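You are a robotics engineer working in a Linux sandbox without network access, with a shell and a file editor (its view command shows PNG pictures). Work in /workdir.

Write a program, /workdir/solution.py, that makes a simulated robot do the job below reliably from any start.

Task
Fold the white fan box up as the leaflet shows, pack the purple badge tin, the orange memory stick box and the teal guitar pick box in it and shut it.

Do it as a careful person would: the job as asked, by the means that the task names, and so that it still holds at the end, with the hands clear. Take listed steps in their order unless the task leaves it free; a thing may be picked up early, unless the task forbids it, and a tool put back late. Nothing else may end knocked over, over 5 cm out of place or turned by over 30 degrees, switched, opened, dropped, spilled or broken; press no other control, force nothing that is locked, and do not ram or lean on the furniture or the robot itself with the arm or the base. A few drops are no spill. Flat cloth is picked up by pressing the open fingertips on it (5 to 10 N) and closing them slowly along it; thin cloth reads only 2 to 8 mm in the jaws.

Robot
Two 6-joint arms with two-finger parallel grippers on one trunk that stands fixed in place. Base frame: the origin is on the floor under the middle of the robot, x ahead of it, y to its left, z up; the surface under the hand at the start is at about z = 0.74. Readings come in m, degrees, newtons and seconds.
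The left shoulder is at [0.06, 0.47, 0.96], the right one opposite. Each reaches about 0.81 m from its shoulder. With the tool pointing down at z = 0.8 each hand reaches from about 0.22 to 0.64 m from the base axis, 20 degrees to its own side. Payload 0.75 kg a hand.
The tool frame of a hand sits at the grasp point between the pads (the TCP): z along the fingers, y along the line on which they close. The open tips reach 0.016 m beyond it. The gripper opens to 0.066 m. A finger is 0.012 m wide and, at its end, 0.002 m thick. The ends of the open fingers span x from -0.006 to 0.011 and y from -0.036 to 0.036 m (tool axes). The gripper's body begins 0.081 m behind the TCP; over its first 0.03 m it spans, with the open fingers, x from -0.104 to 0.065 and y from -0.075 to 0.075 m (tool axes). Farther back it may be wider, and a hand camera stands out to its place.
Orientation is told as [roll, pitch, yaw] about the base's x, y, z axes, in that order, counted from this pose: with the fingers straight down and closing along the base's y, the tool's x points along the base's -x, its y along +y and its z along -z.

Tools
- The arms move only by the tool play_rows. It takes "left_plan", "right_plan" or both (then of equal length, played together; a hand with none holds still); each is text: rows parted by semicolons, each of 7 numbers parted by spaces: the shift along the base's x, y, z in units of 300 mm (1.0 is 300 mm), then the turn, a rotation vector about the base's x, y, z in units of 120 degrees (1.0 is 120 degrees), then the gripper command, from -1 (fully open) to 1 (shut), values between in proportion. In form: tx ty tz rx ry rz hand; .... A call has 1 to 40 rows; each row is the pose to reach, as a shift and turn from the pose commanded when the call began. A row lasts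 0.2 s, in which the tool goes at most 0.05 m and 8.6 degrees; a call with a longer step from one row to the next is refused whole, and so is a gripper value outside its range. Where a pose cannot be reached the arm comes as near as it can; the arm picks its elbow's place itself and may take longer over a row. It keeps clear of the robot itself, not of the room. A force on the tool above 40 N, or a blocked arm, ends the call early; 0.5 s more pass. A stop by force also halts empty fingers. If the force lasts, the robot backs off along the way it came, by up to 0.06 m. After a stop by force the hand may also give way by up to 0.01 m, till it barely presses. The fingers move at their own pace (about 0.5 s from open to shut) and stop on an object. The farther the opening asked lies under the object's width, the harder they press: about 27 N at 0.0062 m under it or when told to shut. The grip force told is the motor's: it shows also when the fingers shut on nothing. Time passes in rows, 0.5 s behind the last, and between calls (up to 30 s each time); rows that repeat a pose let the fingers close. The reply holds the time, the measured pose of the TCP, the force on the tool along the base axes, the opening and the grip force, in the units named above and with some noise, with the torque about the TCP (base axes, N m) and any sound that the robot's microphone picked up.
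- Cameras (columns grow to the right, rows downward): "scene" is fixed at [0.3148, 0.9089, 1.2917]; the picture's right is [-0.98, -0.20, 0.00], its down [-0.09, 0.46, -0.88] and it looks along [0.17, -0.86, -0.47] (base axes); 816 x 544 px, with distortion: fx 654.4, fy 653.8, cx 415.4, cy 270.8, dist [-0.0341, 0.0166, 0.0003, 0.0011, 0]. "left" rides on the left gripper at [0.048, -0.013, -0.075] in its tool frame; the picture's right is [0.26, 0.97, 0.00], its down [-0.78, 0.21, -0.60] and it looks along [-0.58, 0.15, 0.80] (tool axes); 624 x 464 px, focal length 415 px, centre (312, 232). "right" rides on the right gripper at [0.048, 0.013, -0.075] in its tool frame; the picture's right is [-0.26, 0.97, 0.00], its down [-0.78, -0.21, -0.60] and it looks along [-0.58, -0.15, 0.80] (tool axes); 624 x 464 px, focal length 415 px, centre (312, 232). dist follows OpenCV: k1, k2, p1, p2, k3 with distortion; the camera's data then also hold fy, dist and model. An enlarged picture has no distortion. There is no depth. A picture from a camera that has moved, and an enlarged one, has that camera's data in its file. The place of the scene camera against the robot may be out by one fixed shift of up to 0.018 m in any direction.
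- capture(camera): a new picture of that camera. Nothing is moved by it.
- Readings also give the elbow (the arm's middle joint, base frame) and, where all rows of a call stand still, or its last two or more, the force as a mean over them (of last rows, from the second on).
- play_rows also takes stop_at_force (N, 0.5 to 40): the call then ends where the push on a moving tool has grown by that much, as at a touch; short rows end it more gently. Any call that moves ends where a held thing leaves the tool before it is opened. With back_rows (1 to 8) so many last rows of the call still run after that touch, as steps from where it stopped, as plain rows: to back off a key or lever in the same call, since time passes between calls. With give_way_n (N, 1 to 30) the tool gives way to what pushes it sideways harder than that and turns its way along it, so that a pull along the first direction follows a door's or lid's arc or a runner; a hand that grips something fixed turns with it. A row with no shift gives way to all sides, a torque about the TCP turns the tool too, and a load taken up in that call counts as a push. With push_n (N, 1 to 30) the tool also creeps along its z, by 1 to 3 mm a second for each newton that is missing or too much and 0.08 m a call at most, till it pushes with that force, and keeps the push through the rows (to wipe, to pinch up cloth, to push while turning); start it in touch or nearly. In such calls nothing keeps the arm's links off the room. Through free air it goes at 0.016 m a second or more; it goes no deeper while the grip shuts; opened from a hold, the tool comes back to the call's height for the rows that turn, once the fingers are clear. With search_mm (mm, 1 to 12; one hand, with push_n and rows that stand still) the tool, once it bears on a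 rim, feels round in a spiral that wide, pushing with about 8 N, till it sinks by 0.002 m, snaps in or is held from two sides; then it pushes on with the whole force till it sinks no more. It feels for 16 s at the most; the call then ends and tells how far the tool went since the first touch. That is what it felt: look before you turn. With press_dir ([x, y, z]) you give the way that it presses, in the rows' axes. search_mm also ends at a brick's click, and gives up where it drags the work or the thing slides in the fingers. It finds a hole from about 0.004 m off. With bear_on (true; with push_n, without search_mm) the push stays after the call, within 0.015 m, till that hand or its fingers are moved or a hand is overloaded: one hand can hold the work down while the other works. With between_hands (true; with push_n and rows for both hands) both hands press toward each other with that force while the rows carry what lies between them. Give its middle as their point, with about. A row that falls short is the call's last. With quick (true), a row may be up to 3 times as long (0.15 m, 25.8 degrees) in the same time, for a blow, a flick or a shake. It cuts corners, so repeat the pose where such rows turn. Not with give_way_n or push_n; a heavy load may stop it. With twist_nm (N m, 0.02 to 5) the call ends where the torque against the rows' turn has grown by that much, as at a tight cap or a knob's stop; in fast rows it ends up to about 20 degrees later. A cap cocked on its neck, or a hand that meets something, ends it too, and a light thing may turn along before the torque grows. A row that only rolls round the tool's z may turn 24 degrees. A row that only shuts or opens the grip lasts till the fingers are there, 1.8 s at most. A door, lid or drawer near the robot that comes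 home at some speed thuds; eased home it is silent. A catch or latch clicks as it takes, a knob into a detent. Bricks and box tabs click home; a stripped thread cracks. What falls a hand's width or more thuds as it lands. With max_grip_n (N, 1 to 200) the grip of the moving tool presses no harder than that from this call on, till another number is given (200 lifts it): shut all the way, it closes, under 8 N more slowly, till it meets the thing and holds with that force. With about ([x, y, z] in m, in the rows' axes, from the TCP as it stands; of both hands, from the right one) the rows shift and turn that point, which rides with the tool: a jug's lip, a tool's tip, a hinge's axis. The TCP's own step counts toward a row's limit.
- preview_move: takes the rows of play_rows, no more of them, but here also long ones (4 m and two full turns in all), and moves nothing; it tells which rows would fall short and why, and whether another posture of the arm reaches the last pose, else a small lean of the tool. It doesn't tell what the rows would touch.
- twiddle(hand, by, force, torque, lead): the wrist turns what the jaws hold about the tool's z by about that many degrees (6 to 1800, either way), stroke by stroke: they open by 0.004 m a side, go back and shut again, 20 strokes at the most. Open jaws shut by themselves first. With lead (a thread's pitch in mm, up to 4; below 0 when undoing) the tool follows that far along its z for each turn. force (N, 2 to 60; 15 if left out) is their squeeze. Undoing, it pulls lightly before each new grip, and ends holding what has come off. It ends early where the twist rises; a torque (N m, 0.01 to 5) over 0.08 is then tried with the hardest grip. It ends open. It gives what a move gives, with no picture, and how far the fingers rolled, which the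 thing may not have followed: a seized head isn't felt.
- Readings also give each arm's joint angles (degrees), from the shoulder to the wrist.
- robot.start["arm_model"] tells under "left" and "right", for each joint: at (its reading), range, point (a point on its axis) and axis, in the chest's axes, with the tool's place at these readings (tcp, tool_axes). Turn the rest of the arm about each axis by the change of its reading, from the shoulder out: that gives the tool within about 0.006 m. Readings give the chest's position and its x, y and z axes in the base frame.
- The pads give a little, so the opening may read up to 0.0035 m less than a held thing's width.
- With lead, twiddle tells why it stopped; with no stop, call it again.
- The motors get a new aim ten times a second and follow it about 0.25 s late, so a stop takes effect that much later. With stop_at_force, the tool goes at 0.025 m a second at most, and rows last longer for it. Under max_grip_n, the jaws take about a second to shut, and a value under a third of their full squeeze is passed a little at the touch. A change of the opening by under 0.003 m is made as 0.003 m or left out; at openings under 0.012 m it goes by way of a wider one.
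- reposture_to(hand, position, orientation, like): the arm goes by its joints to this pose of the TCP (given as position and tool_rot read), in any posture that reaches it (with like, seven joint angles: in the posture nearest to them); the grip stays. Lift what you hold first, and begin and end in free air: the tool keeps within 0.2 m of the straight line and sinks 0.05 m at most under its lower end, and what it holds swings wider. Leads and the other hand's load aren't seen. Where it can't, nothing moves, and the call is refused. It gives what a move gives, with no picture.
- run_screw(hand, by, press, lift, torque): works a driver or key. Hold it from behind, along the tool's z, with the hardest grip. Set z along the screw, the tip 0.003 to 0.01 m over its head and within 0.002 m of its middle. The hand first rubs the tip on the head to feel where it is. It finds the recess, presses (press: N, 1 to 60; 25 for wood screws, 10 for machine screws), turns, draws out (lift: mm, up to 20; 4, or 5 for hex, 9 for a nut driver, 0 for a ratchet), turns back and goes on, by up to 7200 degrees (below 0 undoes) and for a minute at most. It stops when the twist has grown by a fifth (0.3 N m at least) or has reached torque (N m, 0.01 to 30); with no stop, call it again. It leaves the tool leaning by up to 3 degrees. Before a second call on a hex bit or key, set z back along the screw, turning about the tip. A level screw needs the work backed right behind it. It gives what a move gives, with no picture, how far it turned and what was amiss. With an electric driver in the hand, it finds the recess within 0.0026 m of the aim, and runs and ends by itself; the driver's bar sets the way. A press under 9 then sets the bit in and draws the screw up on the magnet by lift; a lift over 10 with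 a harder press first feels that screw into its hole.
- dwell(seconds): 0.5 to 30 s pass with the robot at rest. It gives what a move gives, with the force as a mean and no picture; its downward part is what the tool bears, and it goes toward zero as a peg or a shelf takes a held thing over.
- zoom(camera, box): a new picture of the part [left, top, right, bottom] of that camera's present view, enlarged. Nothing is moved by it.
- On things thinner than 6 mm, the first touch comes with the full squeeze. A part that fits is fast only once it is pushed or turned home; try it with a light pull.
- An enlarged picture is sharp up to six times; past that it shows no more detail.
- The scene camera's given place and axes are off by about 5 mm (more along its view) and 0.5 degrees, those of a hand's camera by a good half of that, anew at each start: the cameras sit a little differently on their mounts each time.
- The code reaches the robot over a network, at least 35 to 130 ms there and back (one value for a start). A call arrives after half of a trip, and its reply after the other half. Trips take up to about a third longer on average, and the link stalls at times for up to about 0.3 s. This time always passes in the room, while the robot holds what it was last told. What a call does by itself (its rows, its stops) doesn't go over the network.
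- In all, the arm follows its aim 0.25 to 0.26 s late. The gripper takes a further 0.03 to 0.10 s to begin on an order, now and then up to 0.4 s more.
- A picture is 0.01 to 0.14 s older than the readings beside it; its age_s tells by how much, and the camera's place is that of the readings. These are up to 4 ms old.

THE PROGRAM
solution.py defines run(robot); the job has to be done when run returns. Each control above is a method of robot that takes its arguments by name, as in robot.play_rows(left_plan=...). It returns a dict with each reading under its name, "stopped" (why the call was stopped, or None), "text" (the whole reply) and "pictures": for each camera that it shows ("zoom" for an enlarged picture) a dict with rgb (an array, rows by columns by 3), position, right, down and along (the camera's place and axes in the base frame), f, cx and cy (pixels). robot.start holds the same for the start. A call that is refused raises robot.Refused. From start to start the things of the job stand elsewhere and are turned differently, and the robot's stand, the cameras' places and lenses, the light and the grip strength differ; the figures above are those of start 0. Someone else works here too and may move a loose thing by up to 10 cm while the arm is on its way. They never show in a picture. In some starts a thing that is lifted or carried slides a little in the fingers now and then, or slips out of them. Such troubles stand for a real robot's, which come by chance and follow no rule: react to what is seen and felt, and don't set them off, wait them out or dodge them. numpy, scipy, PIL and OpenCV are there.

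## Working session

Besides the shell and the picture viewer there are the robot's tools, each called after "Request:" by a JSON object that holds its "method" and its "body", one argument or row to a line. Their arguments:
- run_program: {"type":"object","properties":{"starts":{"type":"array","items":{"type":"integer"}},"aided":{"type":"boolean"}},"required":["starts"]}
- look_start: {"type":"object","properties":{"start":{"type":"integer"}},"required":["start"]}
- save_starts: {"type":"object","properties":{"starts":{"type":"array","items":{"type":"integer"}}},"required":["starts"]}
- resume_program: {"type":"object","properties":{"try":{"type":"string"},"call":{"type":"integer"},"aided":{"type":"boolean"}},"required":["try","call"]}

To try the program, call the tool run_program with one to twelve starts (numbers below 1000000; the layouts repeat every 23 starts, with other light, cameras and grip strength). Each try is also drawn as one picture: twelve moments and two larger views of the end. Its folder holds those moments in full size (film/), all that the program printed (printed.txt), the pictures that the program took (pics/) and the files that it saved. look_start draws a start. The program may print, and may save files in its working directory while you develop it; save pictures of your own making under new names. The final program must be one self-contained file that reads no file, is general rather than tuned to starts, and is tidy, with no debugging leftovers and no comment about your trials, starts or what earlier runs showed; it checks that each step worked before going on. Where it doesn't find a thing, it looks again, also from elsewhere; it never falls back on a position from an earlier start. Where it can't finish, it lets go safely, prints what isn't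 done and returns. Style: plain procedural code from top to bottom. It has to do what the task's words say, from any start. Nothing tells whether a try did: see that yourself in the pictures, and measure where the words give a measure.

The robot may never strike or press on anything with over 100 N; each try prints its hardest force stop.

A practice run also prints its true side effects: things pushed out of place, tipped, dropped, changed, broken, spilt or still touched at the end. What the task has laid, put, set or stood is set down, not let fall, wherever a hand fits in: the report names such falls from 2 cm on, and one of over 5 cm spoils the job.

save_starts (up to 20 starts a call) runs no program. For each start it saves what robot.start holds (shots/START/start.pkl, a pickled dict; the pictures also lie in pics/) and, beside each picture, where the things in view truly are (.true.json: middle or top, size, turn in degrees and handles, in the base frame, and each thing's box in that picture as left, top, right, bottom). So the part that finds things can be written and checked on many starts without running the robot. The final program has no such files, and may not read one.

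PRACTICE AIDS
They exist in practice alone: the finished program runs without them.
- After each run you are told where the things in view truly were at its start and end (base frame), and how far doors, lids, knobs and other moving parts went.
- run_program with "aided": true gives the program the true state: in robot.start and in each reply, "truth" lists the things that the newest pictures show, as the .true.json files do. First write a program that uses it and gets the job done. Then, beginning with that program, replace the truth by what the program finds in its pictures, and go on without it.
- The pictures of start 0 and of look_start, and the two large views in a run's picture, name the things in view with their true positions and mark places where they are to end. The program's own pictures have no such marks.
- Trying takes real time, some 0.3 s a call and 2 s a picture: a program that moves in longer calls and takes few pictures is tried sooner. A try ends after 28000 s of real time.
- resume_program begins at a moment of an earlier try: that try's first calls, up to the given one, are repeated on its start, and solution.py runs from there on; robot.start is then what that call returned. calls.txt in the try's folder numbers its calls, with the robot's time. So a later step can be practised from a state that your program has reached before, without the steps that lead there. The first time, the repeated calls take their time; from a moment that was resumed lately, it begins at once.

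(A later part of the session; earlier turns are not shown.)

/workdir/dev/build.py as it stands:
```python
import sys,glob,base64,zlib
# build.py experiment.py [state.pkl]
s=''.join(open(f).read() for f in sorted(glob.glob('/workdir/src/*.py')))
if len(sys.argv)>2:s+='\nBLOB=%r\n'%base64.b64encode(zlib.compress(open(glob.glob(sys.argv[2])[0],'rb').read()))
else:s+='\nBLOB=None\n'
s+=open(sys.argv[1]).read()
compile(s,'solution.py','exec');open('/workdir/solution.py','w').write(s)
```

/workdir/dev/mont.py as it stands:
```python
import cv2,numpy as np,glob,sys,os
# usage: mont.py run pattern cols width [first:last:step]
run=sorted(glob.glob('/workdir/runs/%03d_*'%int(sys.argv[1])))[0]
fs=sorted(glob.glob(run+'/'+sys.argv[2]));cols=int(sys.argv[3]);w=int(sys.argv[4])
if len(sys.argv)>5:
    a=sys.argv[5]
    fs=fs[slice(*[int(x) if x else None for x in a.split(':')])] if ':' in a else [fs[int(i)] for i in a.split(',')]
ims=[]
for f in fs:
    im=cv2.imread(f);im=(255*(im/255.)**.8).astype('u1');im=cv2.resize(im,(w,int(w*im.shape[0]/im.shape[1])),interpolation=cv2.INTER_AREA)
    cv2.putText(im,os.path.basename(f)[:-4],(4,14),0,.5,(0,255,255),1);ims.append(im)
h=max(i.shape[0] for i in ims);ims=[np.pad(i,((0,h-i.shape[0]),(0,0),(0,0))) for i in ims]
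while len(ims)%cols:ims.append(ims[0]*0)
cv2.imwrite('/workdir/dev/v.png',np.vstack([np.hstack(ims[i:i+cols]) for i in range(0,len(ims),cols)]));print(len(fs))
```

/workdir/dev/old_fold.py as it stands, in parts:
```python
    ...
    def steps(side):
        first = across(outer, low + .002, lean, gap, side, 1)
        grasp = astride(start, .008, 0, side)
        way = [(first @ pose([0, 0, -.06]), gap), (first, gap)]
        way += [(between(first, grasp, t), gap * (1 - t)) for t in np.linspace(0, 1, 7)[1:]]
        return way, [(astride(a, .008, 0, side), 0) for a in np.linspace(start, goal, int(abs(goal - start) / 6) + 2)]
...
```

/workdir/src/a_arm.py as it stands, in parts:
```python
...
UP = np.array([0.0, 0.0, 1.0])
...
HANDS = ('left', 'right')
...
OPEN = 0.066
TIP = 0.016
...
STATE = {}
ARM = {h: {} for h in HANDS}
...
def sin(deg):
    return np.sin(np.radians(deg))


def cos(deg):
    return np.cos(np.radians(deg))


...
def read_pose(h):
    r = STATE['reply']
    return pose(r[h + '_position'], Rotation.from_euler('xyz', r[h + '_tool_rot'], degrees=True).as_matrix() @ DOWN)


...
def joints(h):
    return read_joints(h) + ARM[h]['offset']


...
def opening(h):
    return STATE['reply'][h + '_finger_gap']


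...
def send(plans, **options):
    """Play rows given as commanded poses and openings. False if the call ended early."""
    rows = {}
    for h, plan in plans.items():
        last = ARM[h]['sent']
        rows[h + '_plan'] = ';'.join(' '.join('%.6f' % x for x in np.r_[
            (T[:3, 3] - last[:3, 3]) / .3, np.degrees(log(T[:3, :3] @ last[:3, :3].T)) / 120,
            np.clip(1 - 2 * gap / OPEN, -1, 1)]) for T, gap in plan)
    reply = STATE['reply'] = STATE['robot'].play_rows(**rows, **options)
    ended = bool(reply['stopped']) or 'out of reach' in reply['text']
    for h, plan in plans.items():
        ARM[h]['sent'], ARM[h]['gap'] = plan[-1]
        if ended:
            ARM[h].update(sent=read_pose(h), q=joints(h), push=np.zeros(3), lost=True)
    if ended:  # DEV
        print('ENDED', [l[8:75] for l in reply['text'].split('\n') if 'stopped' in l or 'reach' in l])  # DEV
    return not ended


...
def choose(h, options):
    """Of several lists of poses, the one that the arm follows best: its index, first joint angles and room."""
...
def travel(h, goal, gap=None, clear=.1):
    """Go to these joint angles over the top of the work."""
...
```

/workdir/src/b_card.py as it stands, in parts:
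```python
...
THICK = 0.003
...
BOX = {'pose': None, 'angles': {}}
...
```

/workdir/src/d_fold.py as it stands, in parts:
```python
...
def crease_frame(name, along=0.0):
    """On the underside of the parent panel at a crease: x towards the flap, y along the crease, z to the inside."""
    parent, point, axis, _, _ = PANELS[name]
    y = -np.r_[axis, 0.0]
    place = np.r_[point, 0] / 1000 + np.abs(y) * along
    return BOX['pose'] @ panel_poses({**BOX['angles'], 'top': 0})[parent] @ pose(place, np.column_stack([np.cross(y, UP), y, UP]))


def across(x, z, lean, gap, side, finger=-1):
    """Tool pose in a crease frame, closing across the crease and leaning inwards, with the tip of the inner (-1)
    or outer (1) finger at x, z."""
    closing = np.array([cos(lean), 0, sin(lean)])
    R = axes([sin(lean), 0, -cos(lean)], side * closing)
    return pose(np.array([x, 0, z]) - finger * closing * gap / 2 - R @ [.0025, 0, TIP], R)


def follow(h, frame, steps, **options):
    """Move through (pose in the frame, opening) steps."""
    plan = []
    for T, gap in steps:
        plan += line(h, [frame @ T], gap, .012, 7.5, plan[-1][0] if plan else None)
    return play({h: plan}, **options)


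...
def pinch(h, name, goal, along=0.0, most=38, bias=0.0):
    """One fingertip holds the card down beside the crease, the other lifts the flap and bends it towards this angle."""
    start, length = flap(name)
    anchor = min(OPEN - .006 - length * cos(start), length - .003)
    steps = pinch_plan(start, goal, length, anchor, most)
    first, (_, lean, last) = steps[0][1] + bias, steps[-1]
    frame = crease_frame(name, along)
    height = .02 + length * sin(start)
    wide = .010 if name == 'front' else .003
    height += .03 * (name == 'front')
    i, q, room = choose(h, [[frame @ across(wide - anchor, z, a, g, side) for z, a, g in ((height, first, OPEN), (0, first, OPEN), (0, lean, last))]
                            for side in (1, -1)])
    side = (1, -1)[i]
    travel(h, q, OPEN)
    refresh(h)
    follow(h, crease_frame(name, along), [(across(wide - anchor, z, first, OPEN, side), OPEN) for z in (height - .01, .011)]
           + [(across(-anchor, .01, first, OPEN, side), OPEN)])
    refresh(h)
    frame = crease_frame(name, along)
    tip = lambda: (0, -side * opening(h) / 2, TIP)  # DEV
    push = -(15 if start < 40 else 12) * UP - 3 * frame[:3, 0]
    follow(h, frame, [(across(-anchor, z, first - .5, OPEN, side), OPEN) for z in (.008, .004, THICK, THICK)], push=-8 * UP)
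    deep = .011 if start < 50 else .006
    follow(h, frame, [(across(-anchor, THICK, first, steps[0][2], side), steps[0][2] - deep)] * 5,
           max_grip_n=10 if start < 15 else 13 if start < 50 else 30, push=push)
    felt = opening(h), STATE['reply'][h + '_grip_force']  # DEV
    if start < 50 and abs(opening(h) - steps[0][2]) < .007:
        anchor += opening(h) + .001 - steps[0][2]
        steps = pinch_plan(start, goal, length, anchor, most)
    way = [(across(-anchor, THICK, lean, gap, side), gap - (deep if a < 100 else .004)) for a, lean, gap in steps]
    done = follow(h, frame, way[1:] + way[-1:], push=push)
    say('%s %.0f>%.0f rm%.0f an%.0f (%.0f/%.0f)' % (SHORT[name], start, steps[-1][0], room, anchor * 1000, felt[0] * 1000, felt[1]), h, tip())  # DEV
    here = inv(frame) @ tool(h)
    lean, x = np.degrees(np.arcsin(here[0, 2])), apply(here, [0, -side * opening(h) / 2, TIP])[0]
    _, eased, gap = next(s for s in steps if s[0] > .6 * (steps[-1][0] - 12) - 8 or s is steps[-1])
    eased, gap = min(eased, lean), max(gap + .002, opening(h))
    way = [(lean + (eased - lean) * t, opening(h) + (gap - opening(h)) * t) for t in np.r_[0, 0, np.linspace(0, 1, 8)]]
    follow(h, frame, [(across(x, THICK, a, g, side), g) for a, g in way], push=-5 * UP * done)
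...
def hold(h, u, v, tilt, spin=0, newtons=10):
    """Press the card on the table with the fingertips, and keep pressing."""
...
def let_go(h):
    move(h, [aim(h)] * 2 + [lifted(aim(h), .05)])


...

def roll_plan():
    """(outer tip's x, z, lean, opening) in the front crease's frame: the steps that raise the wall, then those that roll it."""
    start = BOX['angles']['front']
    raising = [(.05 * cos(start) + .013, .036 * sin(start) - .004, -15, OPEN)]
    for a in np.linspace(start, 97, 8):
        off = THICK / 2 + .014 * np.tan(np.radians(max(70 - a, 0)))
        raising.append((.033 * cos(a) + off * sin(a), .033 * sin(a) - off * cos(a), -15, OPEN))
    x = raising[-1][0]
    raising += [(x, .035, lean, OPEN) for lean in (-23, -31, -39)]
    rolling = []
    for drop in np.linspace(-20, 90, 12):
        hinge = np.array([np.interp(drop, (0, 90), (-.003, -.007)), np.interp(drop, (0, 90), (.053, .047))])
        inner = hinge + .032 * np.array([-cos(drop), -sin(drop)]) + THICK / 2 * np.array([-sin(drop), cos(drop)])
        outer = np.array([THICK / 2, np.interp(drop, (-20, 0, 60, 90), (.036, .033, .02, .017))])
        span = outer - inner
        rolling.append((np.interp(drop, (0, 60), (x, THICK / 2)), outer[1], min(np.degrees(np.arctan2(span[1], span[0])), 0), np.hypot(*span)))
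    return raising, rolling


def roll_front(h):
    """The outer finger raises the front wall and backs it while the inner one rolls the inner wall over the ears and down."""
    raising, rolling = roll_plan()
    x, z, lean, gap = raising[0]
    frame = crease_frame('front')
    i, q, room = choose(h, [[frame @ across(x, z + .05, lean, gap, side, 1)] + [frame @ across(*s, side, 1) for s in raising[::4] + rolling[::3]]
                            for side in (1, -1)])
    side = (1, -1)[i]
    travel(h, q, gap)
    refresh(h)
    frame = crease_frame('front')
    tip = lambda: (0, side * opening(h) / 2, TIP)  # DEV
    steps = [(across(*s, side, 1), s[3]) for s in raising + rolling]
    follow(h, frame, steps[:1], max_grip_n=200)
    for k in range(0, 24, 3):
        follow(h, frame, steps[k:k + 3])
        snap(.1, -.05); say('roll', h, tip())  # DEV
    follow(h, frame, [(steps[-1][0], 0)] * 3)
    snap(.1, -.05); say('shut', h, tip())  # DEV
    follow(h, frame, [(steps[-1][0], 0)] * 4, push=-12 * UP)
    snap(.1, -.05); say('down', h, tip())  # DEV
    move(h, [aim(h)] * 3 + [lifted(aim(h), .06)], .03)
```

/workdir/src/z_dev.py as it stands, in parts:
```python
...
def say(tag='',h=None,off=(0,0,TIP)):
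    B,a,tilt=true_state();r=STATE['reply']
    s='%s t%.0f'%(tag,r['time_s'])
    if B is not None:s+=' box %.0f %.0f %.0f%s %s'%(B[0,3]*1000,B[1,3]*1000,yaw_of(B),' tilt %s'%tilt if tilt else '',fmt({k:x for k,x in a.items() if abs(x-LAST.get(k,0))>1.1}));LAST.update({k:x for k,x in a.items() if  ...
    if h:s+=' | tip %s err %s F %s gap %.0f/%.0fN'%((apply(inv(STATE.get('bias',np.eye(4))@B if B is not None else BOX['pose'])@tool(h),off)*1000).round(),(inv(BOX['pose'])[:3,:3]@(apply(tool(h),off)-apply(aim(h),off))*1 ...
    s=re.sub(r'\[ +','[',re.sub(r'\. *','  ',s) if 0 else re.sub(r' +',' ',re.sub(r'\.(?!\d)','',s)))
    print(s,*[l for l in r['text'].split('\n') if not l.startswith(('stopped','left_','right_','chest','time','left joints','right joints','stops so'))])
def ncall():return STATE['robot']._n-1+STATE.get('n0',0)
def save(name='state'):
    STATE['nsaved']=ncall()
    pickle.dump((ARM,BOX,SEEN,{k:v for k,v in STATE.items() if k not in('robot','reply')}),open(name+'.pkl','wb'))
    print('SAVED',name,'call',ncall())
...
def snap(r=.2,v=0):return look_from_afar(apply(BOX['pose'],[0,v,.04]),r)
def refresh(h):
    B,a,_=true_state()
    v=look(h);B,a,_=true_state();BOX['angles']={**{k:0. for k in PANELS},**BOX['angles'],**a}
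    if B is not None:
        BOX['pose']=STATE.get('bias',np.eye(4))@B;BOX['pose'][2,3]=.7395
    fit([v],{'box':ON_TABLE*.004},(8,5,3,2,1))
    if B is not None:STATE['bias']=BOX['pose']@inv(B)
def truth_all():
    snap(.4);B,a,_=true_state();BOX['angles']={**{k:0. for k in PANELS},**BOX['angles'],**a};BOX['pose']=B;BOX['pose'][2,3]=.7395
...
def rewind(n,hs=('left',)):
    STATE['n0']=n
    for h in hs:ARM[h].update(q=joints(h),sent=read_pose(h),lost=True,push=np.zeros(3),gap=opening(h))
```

Request:
{"method": "resume_program", "body": {
  "try": "runs/034_start19",
  "call": 220,
  "aided": true
}}

```text
start 19: the program ran to its end; ended at 525 s after 120 calls; force stops 1, the hardest at 42 N; side effects: fan box roll is still touched; fan box inner is still touched; picture: runs/035_start19/film.png
truly, at the start (base frame, m): white fan box middle [0.355, 0.093, 0.741], turned -80.0 degrees; purple badge tin middle [0.318, -0.175, 0.758], turned -101.0 degrees; white fan box inside top [0.357, 0.094, 0.743], turned -80.0 degrees; orange memory stick box middle [0.382, -0.223, 0.757], turned -120.0 degrees; teal guitar pick box middle [0.46, -0.239, 0.757], turned -104.0 degrees; white fan box front wall middle [0.265, 0.078, 0.741], turned to -0.0 degrees (shut 90.0, open 0.0); white fan box left side middle [0.337, 0.201, 0.741], turned to 0.0 degrees (shut 90.0, open 0.0); white fan box back wall middle [0.446, 0.109, 0.741], turned to -0.0 degrees (shut 90.0, open 0.0); white fan box wall top middle [0.239, 0.074, 0.741], turned to -0.0 degrees (shut 90.0, open 0.0); white fan box left front ear middle [0.244, 0.185, 0.741], turned to -0.0 degrees (shut 90.0, open 0.0); white fan box right side middle [0.373, -0.014, 0.741], turned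 to 0.0 degrees (shut 90.0, open 0.0); white fan box inner wall middle [0.214, 0.069, 0.741], turned to -0.0 degrees (shut 90.0, open 0.0); white fan box left back ear middle [0.427, 0.216, 0.741], turned to 0.0 degrees (shut 90.0, open 0.0); brown goods board middle [0.386, -0.214, 0.744], turned -113.0 degrees; white fan box right front ear middle [0.28, -0.03, 0.741], turned to -0.0 degrees (shut 90.0, open 0.0); white fan box right back ear middle [0.463, 0.001, 0.741], turned to 0.0 degrees (shut 90.0, open 0.0)
truly, at the end (base frame, m): white fan box middle [0.41, 0.375, 0.784], turned 171.0 degrees; purple badge tin middle [0.318, -0.175, 0.758], turned -101.0 degrees; white fan box inside top [0.41, 0.373, 0.786], turned 171.0 degrees; orange memory stick box middle [0.382, -0.223, 0.757], turned -120.0 degrees; teal guitar pick box middle [0.46, -0.239, 0.757], turned -104.0 degrees; white fan box inner wall middle [0.421, 0.442, 0.842], turned to 115.6 degrees (shut 90.0, open 0.0); white fan box wall top middle [0.424, 0.463, 0.841], turned to 6.0 degrees (shut 90.0, open 0.0); white fan box front wall middle [0.422, 0.452, 0.818], turned to 52.1 degrees (shut 90.0, open 0.0); white fan box lid flap middle [0.371, 0.121, 0.743], turned to 2.9 degrees (shut 90.0, open 0.0); white fan box right front ear middle [0.362, 0.444, 0.819], turned to 87.0 degrees (shut 90.0, open 0.0); white fan box left front ear middle [0.477, 0.427, 0.819], turned to 87.0 degrees (shut 90.0, open 0.0); white fan box lid middle [0.383, 0.201, 0.754], turned to 1.5 degrees (shut 90.0, open 0.0); white fan box right side middle [0.324, 0.384, 0.807], turned to 89.6 degrees (shut 90.0, open 0.0); white fan box left side middle [0.495, 0.357, 0.807], turned to 89.6 degrees (shut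 90.0, open 0.0); white fan box right lid wing middle [0.285, 0.214, 0.754], turned to 0.2 degrees (shut 90.0, open 0.0); white fan box left lid wing middle [0.48, 0.183, 0.754], turned to 0.4 degrees (shut 90.0, open 0.0)
truly, parts that move: white fan box front wall turns from 90 (shut) to 0 (open) degrees: -0 at the start, -0.1 to 90.7 on the way, 52.1 at the end; white fan box left side turns from 90 (shut) to 0 (open) degrees: 0 at the start, 0 to 92.2 on the way, 89.6 at the end; white fan box back wall turns from 90 (shut) to 0 (open) degrees: -0 at the start, -0.8 to 0.1 on the way, -0 at the end; white fan box wall top turns from 90 (shut) to 0 (open) degrees: -0 at the start, -0 to 16.9 on the way, 6 at the end; white fan box left front ear turns from 90 (shut) to 0 (open) degrees: -0 at the start, -10 to 155.8 on the way, 87 at the end; white fan box right side turns from 90 (shut) to 0 (open) degrees: 0 at the start, 0 to 92.1 on the way, 89.6 at the end; white fan box inner wall turns from 90 (shut) to 0 (open) degrees: -0 at the start, -0 to 154.3 on the way, 115.6 at the end; white fan box left back ear turns from 90 (shut) to 0 (open) degrees: 0 at the start, -10 to 155.7 on the way, 83.2 at the end
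p [-2 -85 3] err [1 -2 -0] F [4 -7 24] gap 8/0N
 rest t385 box 404 389 172 
I 0>59 rm25 an15 (58/8) t396 box 404 389 172 T=17 I=37 | tip [-1 -108 3] err [1 -2 0] F [10 -6 31] gap 52/8N
 rest t400 box 404 389 172 T=4 I=14
I 19>74 rm24 an15 (54/7) t410 box 404 389 172 T=10 I=58 | tip [1 -115 3] err [4 -7 -1] F [8 -7 28] gap 43/9N
 rest t414 box 404 389 172 T=6 I=25
ENDED ['in row 13 (left hand): the force on the tool passed its limit at 42']
I 32>129 rm24 an23 (50/4) t424 box 404 389 172 T=10 I=84 | tip [0 -115 6] err [0 0 0] F [-1 -1 1] gap 28/1N
 rest t429 box 406 388 172 T=6 I=48
I 55>164 rm23 an35 (52/0) t442 box 406 390 171 T=12 I=154 | tip [-1 -88 3] err [0 -4 -0] F [6 -6 25] gap 10/15N
 rest t446 box 406 390 171 T=6 I=82
SAVED s0 call 275
F 1>48 rm25 an8 (59/8) t456 box 407 390 171 F=44 T=10 I=92 | tip [-0 -65 4] err [1 -3 -0] F [10 -6 30] gap 55/9N
F 16>64 rm25 an10 (50/5) t470 box 406 386 172 F=56 T=8 I=82 | tip [-2 -70 4] err [2 -4 -2] F [8 -6 24] gap 46/12N
F 22>68 rm25 an9 (55/10) t484 box 406 384 172 sL=83 sR=85 feL=85 feR=86 F=65 T=5 | tip [-1 -68 5] err [1 -5 -1] F [8 -6 29] gap 45/11N
F 28>79 rm25 an14 (49/3) t499 box 406 383 172 feL=91 feR=91 F=91 T=7 | tip [-0 -60 4] err [2 0 -4] F [7 -6 24] gap 35/0N
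now t503 box 407 383 172 feL=83 feR=84 F=46
SAVED s1 call 315
roll t508 box 407 383 172 tilt 1 F=49 | tip [0 -95 21] err [3 -2 -1] F [-6 -2 -5] gap 66/0N
roll t510 box 409 382 172 tilt 1 sL=82 sR=83 feL=84 feR=85 F=65 | tip [1 -84 30] err [1 -4 -1] F [-6 -3 -5] gap 66/0N
roll t511 box 409 377 172 tilt 1 feL=86 feR=87 F=75 | tip [-0 -78 31] err [-0 -6 -1] F [-6 -4 -2] gap 66/0N
roll t513 box 406 366 172 tilt 3 feL=83 feR=84 F=55 Lid=1 | tip [0 -85 29] err [1 -2 -2] F [5 0 2] gap 66/0N
ENDED ['in row 3 (left hand): the held thing left the tool; the commanded p']
roll t515 box 407 363 172 tilt 3 feL=86 F=51 I=107 | tip [-0 -87 28] err [0 0 0] F [0 0 0] gap 41/4N
roll t517 box 408 365 172 tilt 2 sL=89 sR=89 feL=94 feR=91 F=58 T=5 I=115 Lid=0 | tip [-1 -87 27] err [-2 1 3] F [-6 -1 -0] gap 39/20N
roll t518 box 410 367 171 tilt 1 sL=92 sR=92 feL=113 feR=112 F=63 | tip [0 -88 26] err [-4 5 7] F [-2 1 7] gap 39/33N
roll t520 box 410 369 171 | tip [-1 -91 26] err [-5 8 8] F [8 4 14] gap 40/33N
shut t521 box 411 370 171 | tip [-1 -91 26] err [-6 7 8] F [1 4 17] gap 40/33N
down t523 box 411 370 171 feR=111 | tip [-1 -91 25] err [-6 7 8] F [-1 4 24] gap 40/33N
now t525 box 410 375 171 tilt 11 sL=90 sR=90 feL=87 feR=87 F=52 Lid=2 tk=3
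SAVED state call 340
```

```bash
cd /workdir && python3 - <<'EOF'
s=open('src/d_fold.py').read()
s=s.replace("push = -(15 if start < 40 else 12) * UP - 3 * frame[:3, 0]","push = -(15 if start < 15 else 12) * UP - 3 * frame[:3, 0]")
s=s.replace("gap - (deep if a < 100 else .004)) for a, lean, gap in steps]","gap - np.interp(lean, (10, 35), (deep, .007 if start < 8 else .0045)))\n           for a, lean, gap in steps]")
s=s.replace("max_grip_n=10 if start < 15 else 13 if start < 50 else 30","max_grip_n=10 if start < 50 else 30")
open('src/d_fold.py','w').write(s)
s=open('src/a_arm.py').read()
s=s.replace("""    for h, plan in plans.items():
        ARM[h]['sent'], ARM[h]['gap'] = plan[-1]
        if ended:
            ARM[h].update(sent=read_pose(h), q=joints(h), push=np.zeros(3), lost=True)
""","""    for h, plan in plans.items():
        ARM[h]['sent'], ARM[h]['gap'] = plan[-1]
    for h in HANDS if 'force' in (reply['stopped'] or '') else plans if ended else ():
        ARM[h].update(sent=read_pose(h), q=joints(h), push=np.zeros(3), lost=True)
""")
s=s.replace("print('ENDED', [l[8:75] for l in reply['text'].split('\\n') if 'stopped' in l or 'reach' in l])","print('ENDED', str(reply['stopped'])[:STATE.get('verb', 70)])")
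open('src/a_arm.py','w').write(s)
EOF
cat > dev/e12.py <<'EOF'
def main(robot):
    h='left';STATE['verb']=400;rewind(315,('right',));truth_all()
    let_go('right');hold('right',0,.255,35,90);truth_all();save('s1')
    roll_front(h);truth_all();say('now')
EOF
python3 dev/build.py dev/e12.py 'runs/035_*/s1.pkl'
```

```text
(no output)
```

Request:
{"method": "resume_program", "body": {
  "try": "runs/035_start19",
  "call": 315,
  "aided": true
}}

```text
start 19: the program ran to its end; ended at 534 s after 33 calls; force stops 1, the hardest at 42 N; side effects: fan box inner is still touched; fan box flap is still touched; picture: runs/036_start19/film.png
truly, at the start (base frame, m): white fan box middle [0.355, 0.093, 0.741], turned -80.0 degrees; purple badge tin middle [0.318, -0.175, 0.758], turned -101.0 degrees; white fan box inside top [0.357, 0.094, 0.743], turned -80.0 degrees; orange memory stick box middle [0.382, -0.223, 0.757], turned -120.0 degrees; teal guitar pick box middle [0.46, -0.239, 0.757], turned -104.0 degrees; white fan box front wall middle [0.265, 0.078, 0.741], turned to -0.0 degrees (shut 90.0, open 0.0); white fan box left side middle [0.337, 0.201, 0.741], turned to 0.0 degrees (shut 90.0, open 0.0); white fan box back wall middle [0.446, 0.109, 0.741], turned to -0.0 degrees (shut 90.0, open 0.0); white fan box wall top middle [0.239, 0.074, 0.741], turned to -0.0 degrees (shut 90.0, open 0.0); white fan box left front ear middle [0.244, 0.185, 0.741], turned to -0.0 degrees (shut 90.0, open 0.0); white fan box right side middle [0.373, -0.014, 0.741], turned to 0.0 degrees (shut 90.0, open 0.0); white fan box inner wall middle [0.214, 0.069, 0.741], turned to -0.0 degrees (shut 90.0, open 0.0); white fan box left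 back ear middle [0.427, 0.216, 0.741], turned to 0.0 degrees (shut 90.0, open 0.0); brown goods board middle [0.386, -0.214, 0.744], turned -113.0 degrees; white fan box right front ear middle [0.28, -0.03, 0.741], turned to -0.0 degrees (shut 90.0, open 0.0); white fan box right back ear middle [0.463, 0.001, 0.741], turned to 0.0 degrees (shut 90.0, open 0.0)
truly, at the end (base frame, m): white fan box middle [0.41, 0.384, 0.791], turned 172.0 degrees; purple badge tin middle [0.318, -0.175, 0.758], turned -101.0 degrees; white fan box inside top [0.41, 0.382, 0.792], turned 172.0 degrees; orange memory stick box middle [0.382, -0.223, 0.757], turned -120.0 degrees; teal guitar pick box middle [0.46, -0.239, 0.757], turned -104.0 degrees; white fan box front wall middle [0.418, 0.445, 0.83], turned to 90.4 degrees (shut 90.0, open 0.0); white fan box inner wall middle [0.417, 0.434, 0.833], turned to 124.2 degrees (shut 90.0, open 0.0); white fan box lid flap middle [0.375, 0.132, 0.741], turned to 10.1 degrees (shut 90.0, open 0.0); white fan box wall top middle [0.417, 0.437, 0.854], turned to 40.4 degrees (shut 90.0, open 0.0); white fan box right front ear middle [0.36, 0.45, 0.83], turned to 89.8 degrees (shut 90.0, open 0.0); white fan box left front ear middle [0.476, 0.434, 0.83], turned to 89.8 degrees (shut 90.0, open 0.0); white fan box lid middle [0.386, 0.212, 0.753], turned to 3.0 degrees (shut 90.0, open 0.0); white fan box right side middle [0.323, 0.391, 0.813], turned to 87.8 degrees (shut 90.0, open 0.0); white fan box left side middle [0.496, 0.367, 0.813], turned to 87.8 degrees (shut 90.0, open 0.0); white fan box right lid wing middle [0.288, 0.223, 0.752], turned to 0.1 degrees (shut 90.0, open 0.0); white fan box left lid wing middle [0.484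, 0.196, 0.752], turned to 0.1 degrees (shut 90.0, open 0.0)
truly, parts that move: white fan box front wall turns from 90 (shut) to 0 (open) degrees: -0 at the start, -0.1 to 90.7 on the way, 90.4 at the end; white fan box left side turns from 90 (shut) to 0 (open) degrees: 0 at the start, 0 to 87.8 on the way, 87.8 at the end; white fan box back wall turns from 90 (shut) to 0 (open) degrees: -0 at the start, -0.3 to -0 on the way, -0 at the end; white fan box wall top turns from 90 (shut) to 0 (open) degrees: -0 at the start, -0 to 59 on the way, 40.4 at the end; white fan box left front ear turns from 90 (shut) to 0 (open) degrees: -0 at the start, -0 to 90.9 on the way, 89.8 at the end; white fan box right side turns from 90 (shut) to 0 (open) degrees: 0 at the start, 0 to 87.8 on the way, 87.8 at the end; white fan box inner wall turns from 90 (shut) to 0 (open) degrees: -0 at the start, -0 to 154.3 on the way, 124.2 at the end; white fan box left back ear turns from 90 (shut) to 0 (open) degrees: 0 at the start, 0 to 83.2 on the way, 82.8 at the end
hold room 5 t511 box 409 389 172 sL=82 sR=84 feL=83 feR=84 F=45 T=6 I=82 | tip [-0 261 13] err [-2 -4 10] F [4 8 24] gap 28/0N
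SAVED s1 call 323
roll t517 box 409 389 172 F=50 | tip [-0 -96 21] err [2 -2 -1] F [-6 -3 -5] gap 66/0N
roll t518 box 409 389 172 tilt 1 feL=84 feR=85 F=65 | tip [-2 -84 29] err [1 -5 -1] F [-6 -3 -4] gap 66/0N
roll t520 box 409 389 172 tilt 1 feL=88 feR=88 beL=83 F=82 | tip [-2 -74 31] err [1 -8 -2] F [-6 -6 -2] gap 66/0N
roll t522 box 410 389 172 tilt 2 F=83 | tip [-1 -73 32] err [1 -7 -2] F [4 -1 1] gap 66/0N
roll t523 box 410 389 172 tilt 1 feL=89 F=88 I=90 | tip [-1 -72 32] err [1 -5 -0] F [-6 -5 -4] gap 42/1N
roll t524 box 410 389 172 feR=90 F=90 T=9 I=108 | tip [-2 -71 29] err [-0 -2 2] F [-5 -4 0] gap 36/1N
roll t527 box 410 389 172 sL=84 T=22 I=115 | tip [-2 -71 28] err [-1 0 7] F [6 -2 25] gap 27/15N
roll t528 box 410 389 172 sL=86 sR=86 T=35 I=118 | tip [-4 -71 24] err [-2 4 6] F [10 4 23] gap 20/28N
shut t530 box 410 389 172 sL=88 sR=88 T=57 I=122 | tip [-3 -70 19] err [-2 -1 2] F [0 -1 13] gap 8/24N
down t532 box 410 389 172 T=59 I=120 | tip [-3 -70 18] err [-2 -1 1] F [-0 -1 23] gap 8/24N
now t534 box 410 385 172 tilt 14 T=40 I=124 Lid=3 tk=10
SAVED state call 348
```

```bash
cd /workdir && python3 - <<'EOF'
s=open('src/a_arm.py').read()
s=s.replace("    if ended:  # DEV\n","    for l in reply['text'].split('\\n'):  # DEV\n        if not l.startswith(('stopped', 'left', 'right', 'chest', 'time', 'stops so')):  # DEV\n            print('TEXT', l[:150])  # DEV\n    if ended:  # DEV\n")
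open('src/a_arm.py','w').write(s)
s=open('src/z_dev.py').read()
s=s.replace("print(s,*[l for l in r['text'].split('\\n') if not l.startswith(('stopped','left_','right_','chest','time','left joints','right joints','stops so'))])","print(s)")
open('src/z_dev.py','w').write(s)
s=open('src/d_fold.py').read()
a=s.index("    for k in range(0, 24, 3):")
s=s[:a]+'''    follow(h, frame, steps[1:])
    follow(h, frame, [(steps[-1][0], 0)] * 3)
    snap(.1, -.05); say('shut', h, tip())  # DEV
    save('s2')  # DEV
    for gap in (.012, .016, .024, .04, .06):
        follow(h, frame, [(across(THICK / 2, .019, 0, gap, side, 1), gap)] * 2)
        snap(.1, -.05); say('open', h, tip())  # DEV
    follow(h, frame, [(across(.03, .019, 0, OPEN, side, 1), OPEN)] * 2)
    snap(.1, -.05); say('open', h, tip())  # DEV
'''
open('src/d_fold.py','w').write(s)
EOF
cat > dev/e12.py <<'EOF'
def main(robot):
    h='left';truth_all()
    roll_front(h);truth_all();say('now')
EOF
python3 dev/build.py dev/e12.py 'runs/036_*/s1.pkl'
```

```text
(no output)
```

Request:
{"method": "resume_program", "body": {
  "try": "runs/036_start19",
  "call": 323,
  "aided": true
}}

```text
start 19: the program ran to its end; ended at 532 s after 20 calls; force stops 1, the hardest at 46 N; side effects: fan box flap is still touched; picture: runs/037_start19/film.png
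truly, at the start (base frame, m): white fan box middle [0.355, 0.093, 0.741], turned -80.0 degrees; purple badge tin middle [0.318, -0.175, 0.758], turned -101.0 degrees; white fan box inside top [0.357, 0.094, 0.743], turned -80.0 degrees; orange memory stick box middle [0.382, -0.223, 0.757], turned -120.0 degrees; teal guitar pick box middle [0.46, -0.239, 0.757], turned -104.0 degrees; white fan box front wall middle [0.265, 0.078, 0.741], turned to -0.0 degrees (shut 90.0, open 0.0); white fan box left side middle [0.337, 0.201, 0.741], turned to 0.0 degrees (shut 90.0, open 0.0); white fan box back wall middle [0.446, 0.109, 0.741], turned to -0.0 degrees (shut 90.0, open 0.0); white fan box wall top middle [0.239, 0.074, 0.741], turned to -0.0 degrees (shut 90.0, open 0.0); white fan box left front ear middle [0.244, 0.185, 0.741], turned to -0.0 degrees (shut 90.0, open 0.0); white fan box right side middle [0.373, -0.014, 0.741], turned to 0.0 degrees (shut 90.0, open 0.0); white fan box inner wall middle [0.214, 0.069, 0.741], turned to -0.0 degrees (shut 90.0, open 0.0); white fan box left back ear middle [0.427, 0.216, 0.741], turned to 0.0 degrees (shut 90.0, open 0.0); brown goods board middle [0.386, -0.214, 0.744], turned -113.0 degrees; white fan box right front ear middle [0.28, -0.03, 0.741], turned to -0.0 degrees (shut 90.0, open 0.0); white fan box right back ear middle [0.463, 0.001, 0.741], turned to 0.0 degrees (shut 90.0, open 0.0)
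truly, at the end (base frame, m): white fan box middle [0.411, 0.386, 0.742], turned 172.0 degrees; purple badge tin middle [0.318, -0.175, 0.758], turned -101.0 degrees; white fan box inside top [0.411, 0.384, 0.743], turned 172.0 degrees; orange memory stick box middle [0.382, -0.223, 0.757], turned -120.0 degrees; teal guitar pick box middle [0.46, -0.239, 0.757], turned -104.0 degrees; white fan box inner wall middle [0.421, 0.466, 0.794], turned to 82.8 degrees (shut 90.0, open 0.0); white fan box front wall middle [0.422, 0.469, 0.759], turned to 51.4 degrees (shut 90.0, open 0.0); white fan box lid flap middle [0.376, 0.128, 0.742], turned to -0.0 degrees (shut 90.0, open 0.0); white fan box wall top middle [0.424, 0.484, 0.78], turned to 17.3 degrees (shut 90.0, open 0.0); white fan box left front ear middle [0.479, 0.446, 0.766], turned to 83.8 degrees (shut 90.0, open 0.0); white fan box right front ear middle [0.361, 0.462, 0.765], turned to 84.9 degrees (shut 90.0, open 0.0); white fan box lid middle [0.387, 0.209, 0.742], turned to -0.0 degrees (shut 90.0, open 0.0); white fan box left side middle [0.498, 0.374, 0.764], turned to 85.6 degrees (shut 90.0, open 0.0); white fan box right side middle [0.324, 0.398, 0.764], turned to 87.0 degrees (shut 90.0, open 0.0); white fan box right lid wing middle [0.289, 0.22, 0.742], turned to 0.1 degrees (shut 90.0, open 0.0); white fan box left lid wing middle [0.485, 0.194, 0.742], turned to 0.1 degrees (shut 90.0, open 0.0)
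truly, parts that move: white fan box front wall turns from 90 (shut) to 0 (open) degrees: -0 at the start, -0 to 90.5 on the way, 51.4 at the end; white fan box left side turns from 90 (shut) to 0 (open) degrees: 0 at the start, 0 to 87.1 on the way, 85.6 at the end; white fan box back wall turns from 90 (shut) to 0 (open) degrees: -0 at the start, -0 to -0 on the way, -0 at the end; white fan box wall top turns from 90 (shut) to 0 (open) degrees: -0 at the start, -0 to 40.8 on the way, 17.3 at the end; white fan box left front ear turns from 90 (shut) to 0 (open) degrees: -0 at the start, -0 to 89.9 on the way, 83.8 at the end; white fan box right side turns from 90 (shut) to 0 (open) degrees: 0 at the start, 0 to 87.2 on the way, 87 at the end; white fan box inner wall turns from 90 (shut) to 0 (open) degrees: -0 at the start, -0 to 125.3 on the way, 82.8 at the end; white fan box left back ear turns from 90 (shut) to 0 (open) degrees: 0 at the start, 0 to 82.8 on the way, 82.8 at the end
ENDED stopped in row 27 (left hand): the force on the tool passed its limit at 46 N (the readings are from after the stop); the commanded pose is now the measured one
shut t523 box 413 390 172 sL=86 sR=86 feL=90 feR=90 F=90 T=31 I=119 | tip [-3 -70 29] err [-5 3 11] F [11 3 28] gap 19/24N
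SAVED s2 call 330
open t525 box 413 390 172 sL=87 sR=87 T=40 I=124 | tip [-3 -69 25] err [-4 0 6] F [2 -1 12] gap 14/13N
open t527 box 413 390 172 T=34 I=125 | tip [-1 -70 22] err [-3 -0 3] F [-1 -2 5] gap 17/9N
open t528 box 413 390 172 T=27 I=123 | tip [-1 -71 22] err [-2 -2 3] F [-3 -1 4] gap 25/1N
open t529 box 412 389 172 F=82 T=17 I=97 | tip [-1 -75 20] err [-1 -4 1] F [-3 -3 2] gap 40/2N
open t530 box 411 387 172 sL=86 feL=88 beR=83 F=79 I=83 | tip [-0 -76 19] err [0 -4 0] F [-3 -2 0] gap 60/1N
open t532 box 411 386 172 feL=84 feR=85 F=51 | tip [-1 -103 22] err [-1 -1 3] F [6 1 2] gap 66/0N
now t532 box 411 386 172 
SAVED state call 343
```

```bash
cd /workdir && python3 dev/mont.py 37 'pics/*zoom*.png' 2 800 -8,-5
```

```text
2
```

View /workdir/dev/v.png

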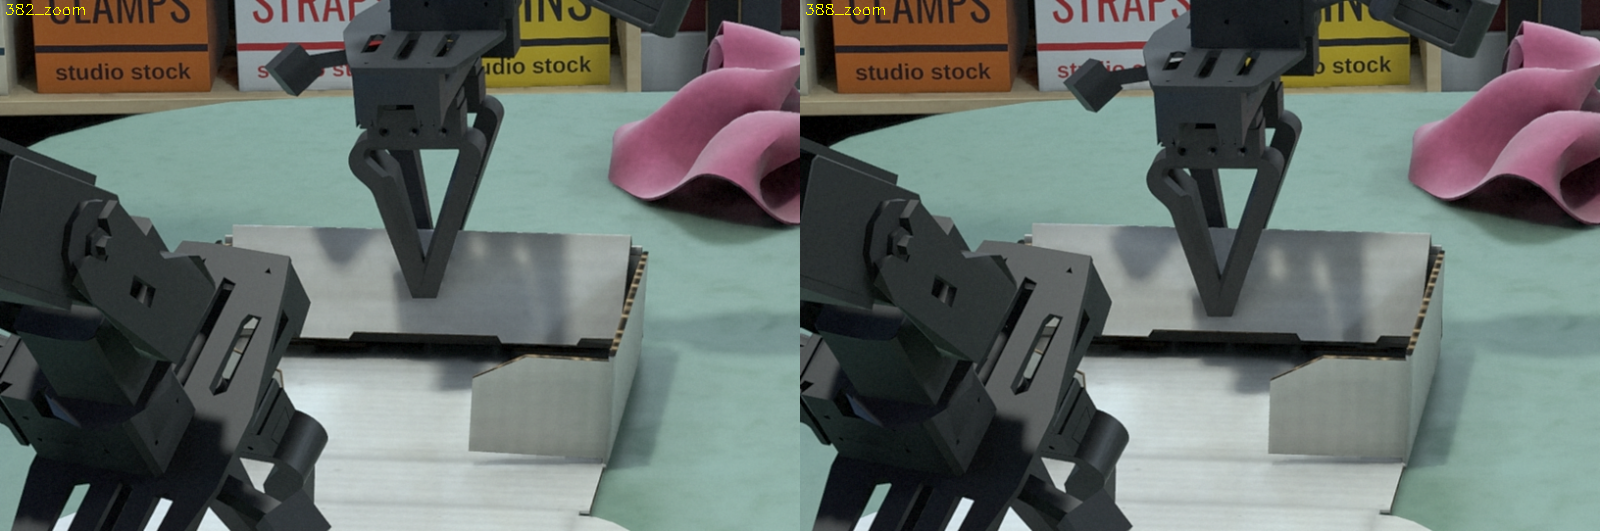

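```bash
cd /workdir && python3 - <<'EOF'
s=open('src/d_fold.py').read()
s=s.replace("wide = .010 if name == 'front' else .003","wide = .022 if name == 'front' and start < 12 else .008 if name == 'front' else .003")
a=s.index('def roll_plan')
new='''def roll_plan():
    """(outer tip's x, z, lean, opening) in the front crease's frame: the steps that raise the wall, then those that roll it."""
    start = BOX['angles']['front']
    raising = [(.05 * cos(start) + .013, .036 * sin(start) - .004, -15, OPEN)]
    for a in np.linspace(start, 100, 8):
        off = THICK / 2 + .014 * np.tan(np.radians(max(70 - a, 0)))
        raising.append((.033 * cos(a) + off * sin(a), .033 * sin(a) - off * cos(a), -15, OPEN))
    x = raising[-1][0]
    raising += [(x, .036, lean, OPEN) for lean in (-23, -31, -39, -45)]
    rolling = []
    for drop in np.linspace(-30, 90, 17):
        top = np.interp(drop, (-30, 90), (10, 90))
        hinge = np.array([-.007 * sin(top), .0465 + .007 * cos(top)])
        inner = hinge + .031 * np.array([-cos(drop), -sin(drop)]) + THICK / 2 * np.array([-sin(drop), cos(drop)])
        outer = np.array([THICK / 2, np.interp(drop, (-20, 0, 60, 90), (.037, .033, .02, .016))])
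        span = outer - inner
        rolling.append((np.interp(drop, (0, 60), (x, THICK / 2)), outer[1], min(np.degrees(np.arctan2(span[1], span[0])), 0), np.hypot(*span)))
    return raising, rolling


def roll_front(h):
    """The outer finger raises the front wall and backs it while the inner one rolls the inner wall over the ears and down."""
    raising, rolling = roll_plan()
    x, z, lean, gap = raising[0]
    frame = crease_frame('front')
    i, q, room = choose(h, [[frame @ across(x, z + .06, lean, gap, side, 1)] + [frame @ across(*s, side, 1) for s in raising[::4] + rolling[::4]]
                            for side in (1, -1)])
    side = (1, -1)[i]
    travel(h, q, gap)
    refresh(h)
    frame = crease_frame('front')
    tip = lambda: (0, side * opening(h) / 2, TIP)  # DEV
    steps = [(across(*s, side, 1), s[3]) for s in raising + rolling]
    follow(h, frame, steps[:14], max_grip_n=200)
    snap(.1, -.05); say('up', h, tip())  # DEV
    for k in range(14, 30, 4):
        follow(h, frame, steps[k:k + 4])
        snap(.1, -.05); say('roll', h, tip())  # DEV
    follow(h, frame, [(steps[-1][0], 0)] * 3)
    snap(.1, -.05); say('shut', h, tip())  # DEV
    save('s2')  # DEV
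    for gap in (.02, .04, .06):
        follow(h, frame, [(across(THICK / 2, .019, 0, gap, side, 1), gap)] * 2)
        snap(.1, -.05); say('open', h, tip())  # DEV
    follow(h, frame, [(across(.03, .019, 0, OPEN, side, 1), OPEN)] * 2)
    snap(.1, -.05); say('open', h, tip())  # DEV
'''
open('src/d_fold.py','w').write(s[:a]+new)
EOF
cat > dev/e12.py <<'EOF'
def keep():
    if ARM['right'].get('lost'):let_go('right');hold('right',0,.255,35,90)
def main(robot):
    h='left';rewind(220);BOX['angles'].update(top=0,inner=0,front=0);truth_all()
    for i in range(6):
        if BOX['angles']['top']+BOX['angles']['inner']>52:break
        pinch(h,'inner',106,most=40);truth_all()
    say('  rest');save('s0')
    for i in range(5):
        if BOX['angles']['front']>40:break
        pinch(h,'front',95);truth_all()
    keep();say('now');save('s1')
    roll_front(h);truth_all();say('now')
EOF
python3 dev/build.py dev/e12.py 'runs/034_*/s1.pkl'
```

```text
(no output)
```

Request:
{"method": "resume_program", "body": {
  "try": "runs/034_start19",
  "call": 220,
  "aided": true
}}

```text
start 19: the program ran to its end; ended at 478 s after 86 calls; force stops 0; side effects: fan box roll is still touched; fan box flap is still touched; picture: runs/038_start19/film.png
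truly, at the start (base frame, m): white fan box middle [0.355, 0.093, 0.741], turned -80.0 degrees; purple badge tin middle [0.318, -0.175, 0.758], turned -101.0 degrees; white fan box inside top [0.357, 0.094, 0.743], turned -80.0 degrees; orange memory stick box middle [0.382, -0.223, 0.757], turned -120.0 degrees; teal guitar pick box middle [0.46, -0.239, 0.757], turned -104.0 degrees; white fan box front wall middle [0.265, 0.078, 0.741], turned to -0.0 degrees (shut 90.0, open 0.0); white fan box left side middle [0.337, 0.201, 0.741], turned to 0.0 degrees (shut 90.0, open 0.0); white fan box back wall middle [0.446, 0.109, 0.741], turned to -0.0 degrees (shut 90.0, open 0.0); white fan box wall top middle [0.239, 0.074, 0.741], turned to -0.0 degrees (shut 90.0, open 0.0); white fan box left front ear middle [0.244, 0.185, 0.741], turned to -0.0 degrees (shut 90.0, open 0.0); white fan box right side middle [0.373, -0.014, 0.741], turned to 0.0 degrees (shut 90.0, open 0.0); white fan box inner wall middle [0.214, 0.069, 0.741], turned to -0.0 degrees (shut 90.0, open 0.0); white fan box left back ear middle [0.427, 0.216, 0.741], turned to 0.0 degrees (shut 90.0, open 0.0); brown goods board middle [0.386, -0.214, 0.744], turned -113.0 degrees; white fan box right front ear middle [0.28, -0.03, 0.741], turned to -0.0 degrees (shut 90.0, open 0.0); white fan box right back ear middle [0.463, 0.001, 0.741], turned to 0.0 degrees (shut 90.0, open 0.0)
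truly, at the end (base frame, m): white fan box middle [0.406, 0.388, 0.742], turned 172.0 degrees; purple badge tin middle [0.318, -0.175, 0.758], turned -101.0 degrees; white fan box inside top [0.406, 0.386, 0.743], turned 172.0 degrees; orange memory stick box middle [0.382, -0.223, 0.757], turned -120.0 degrees; teal guitar pick box middle [0.46, -0.239, 0.757], turned -104.0 degrees; white fan box front wall middle [0.418, 0.47, 0.759], turned to 52.0 degrees (shut 90.0, open 0.0); white fan box lid flap middle [0.367, 0.13, 0.741], turned to -0.1 degrees (shut 90.0, open 0.0); white fan box wall top middle [0.42, 0.486, 0.78], turned to 2.1 degrees (shut 90.0, open 0.0); white fan box inner wall middle [0.419, 0.475, 0.801], turned to 70.2 degrees (shut 90.0, open 0.0); white fan box right front ear middle [0.357, 0.464, 0.765], turned to 85.0 degrees (shut 90.0, open 0.0); white fan box left front ear middle [0.475, 0.447, 0.766], turned to 83.9 degrees (shut 90.0, open 0.0); white fan box lid middle [0.38, 0.212, 0.742], turned to -0.0 degrees (shut 90.0, open 0.0); white fan box right side middle [0.319, 0.401, 0.764], turned to 87.0 degrees (shut 90.0, open 0.0); white fan box left side middle [0.493, 0.375, 0.764], turned to 85.6 degrees (shut 90.0, open 0.0); white fan box right lid wing middle [0.281, 0.223, 0.742], turned to 0.1 degrees (shut 90.0, open 0.0); white fan box left lid wing middle [0.477, 0.194, 0.742], turned to 0.1 degrees (shut 90.0, open 0.0)
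truly, parts that move: white fan box front wall turns from 90 (shut) to 0 (open) degrees: -0 at the start, -0 to 98.5 on the way, 52 at the end; white fan box left side turns from 90 (shut) to 0 (open) degrees: 0 at the start, 0 to 92.1 on the way, 85.6 at the end; white fan box back wall turns from 90 (shut) to 0 (open) degrees: -0 at the start, -0.3 to -0 on the way, -0.3 at the end; white fan box wall top turns from 90 (shut) to 0 (open) degrees: -0 at the start, -11.2 to 28.1 on the way, 2.1 at the end; white fan box left front ear turns from 90 (shut) to 0 (open) degrees: -0 at the start, -0 to 128.6 on the way, 83.9 at the end; white fan box right side turns from 90 (shut) to 0 (open) degrees: 0 at the start, 0 to 91.4 on the way, 87 at the end; white fan box inner wall turns from 90 (shut) to 0 (open) degrees: -0 at the start, -0 to 122.4 on the way, 70.2 at the end; white fan box left back ear turns from 90 (shut) to 0 (open) degrees: 0 at the start, 0 to 83.2 on the way, 83 at the end
I -0>63 rm25 an20 (62/9) t380 box 404 389 172 sL=85 sR=86 feL=83 feR=84 T=28 I=30 | tip [-2 -103 3] err [1 -3 0] F [9 -5 30] gap 56/8N
I 21>106 rm24 an22 (62/10) t395 box 404 389 172 T=20 I=75 | tip [1 -101 3] err [3 -5 2] F [11 -7 30] gap 40/0N
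I 51>106 rm25 an32 (52/0) t409 box 404 388 172 T=28 I=85 | tip [-1 -90 3] err [1 1 -1] F [6 -4 22] gap 34/0N
 rest t413 box 404 388 172 T=12 I=43
SAVED s0 call 253
F 2>48 rm25 an8 (59/9) t424 box 404 388 172 F=46 T=23 I=61 | tip [-1 -64 4] err [2 -3 -1] F [10 -6 30] gap 55/9N
F 25>75 rm25 an16 (61/9) t438 box 404 388 172 sL=83 sR=85 feL=87 feR=87 F=73 T=15 I=47 | tip [-1 -56 5] err [2 -2 -0] F [7 -5 24] gap 50/8N
F 38>95 rm24 an19 (49/1) t452 box 404 388 172 sL=73 sR=76 feL=129 feR=138 beR=84 F=98 T=17 I=43 | tip [1 -49 4] err [4 2 -1] F [12 -3 29] gap 33/0N
now t456 box 404 388 172 sL=72 feL=83 feR=84 F=50 T=12
SAVED s1 call 283
up t464 box 405 388 172 F=71 T=-8 I=70 | tip [-1 -83 40] err [1 -17 3] F [7 -7 12] gap 48/28N
roll t466 box 405 388 172 F=67 T=-2 I=88 | tip [-1 -85 38] err [1 -20 5] F [1 -11 11] gap 44/16N
roll t468 box 406 388 172 sL=74 feL=101 feR=93 F=75 T=-4 I=100 | tip [-1 -80 37] err [-1 -9 11] F [7 -5 22] gap 43/28N
roll t470 box 406 388 172 sL=90 sR=90 feL=92 feR=89 T=2 I=120 | tip [-2 -78 23] err [-2 -2 2] F [-1 -2 13] gap 37/33N
roll t471 box 406 388 172 sL=92 sR=91 feL=95 feR=93 F=78 I=122 | tip [-3 -78 23] err [-2 6 6] F [10 3 25] gap 37/33N
shut t472 box 406 388 172 | tip [-3 -77 22] err [-3 6 5] F [4 4 24] gap 36/33N
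SAVED s2 call 297
open t474 box 406 388 172 sR=90 feR=89 F=80 | tip [-3 -77 22] err [-2 2 2] F [2 2 10] gap 36/33N
open t475 box 406 388 172 sL=86 sR=88 feL=89 F=82 I=70 | tip [1 -74 18] err [1 -4 -2] F [-3 -2 3] gap 40/1N
open t476 box 406 388 172 beL=83 | tip [2 -74 18] err [2 -4 -1] F [-7 -2 -4] gap 61/1N
open t478 box 406 388 172 feL=84 feR=85 F=52 | tip [1 -100 18] err [2 -1 -1] F [6 0 1] gap 66/0N
now t478 box 406 388 172 
SAVED state call 306
```

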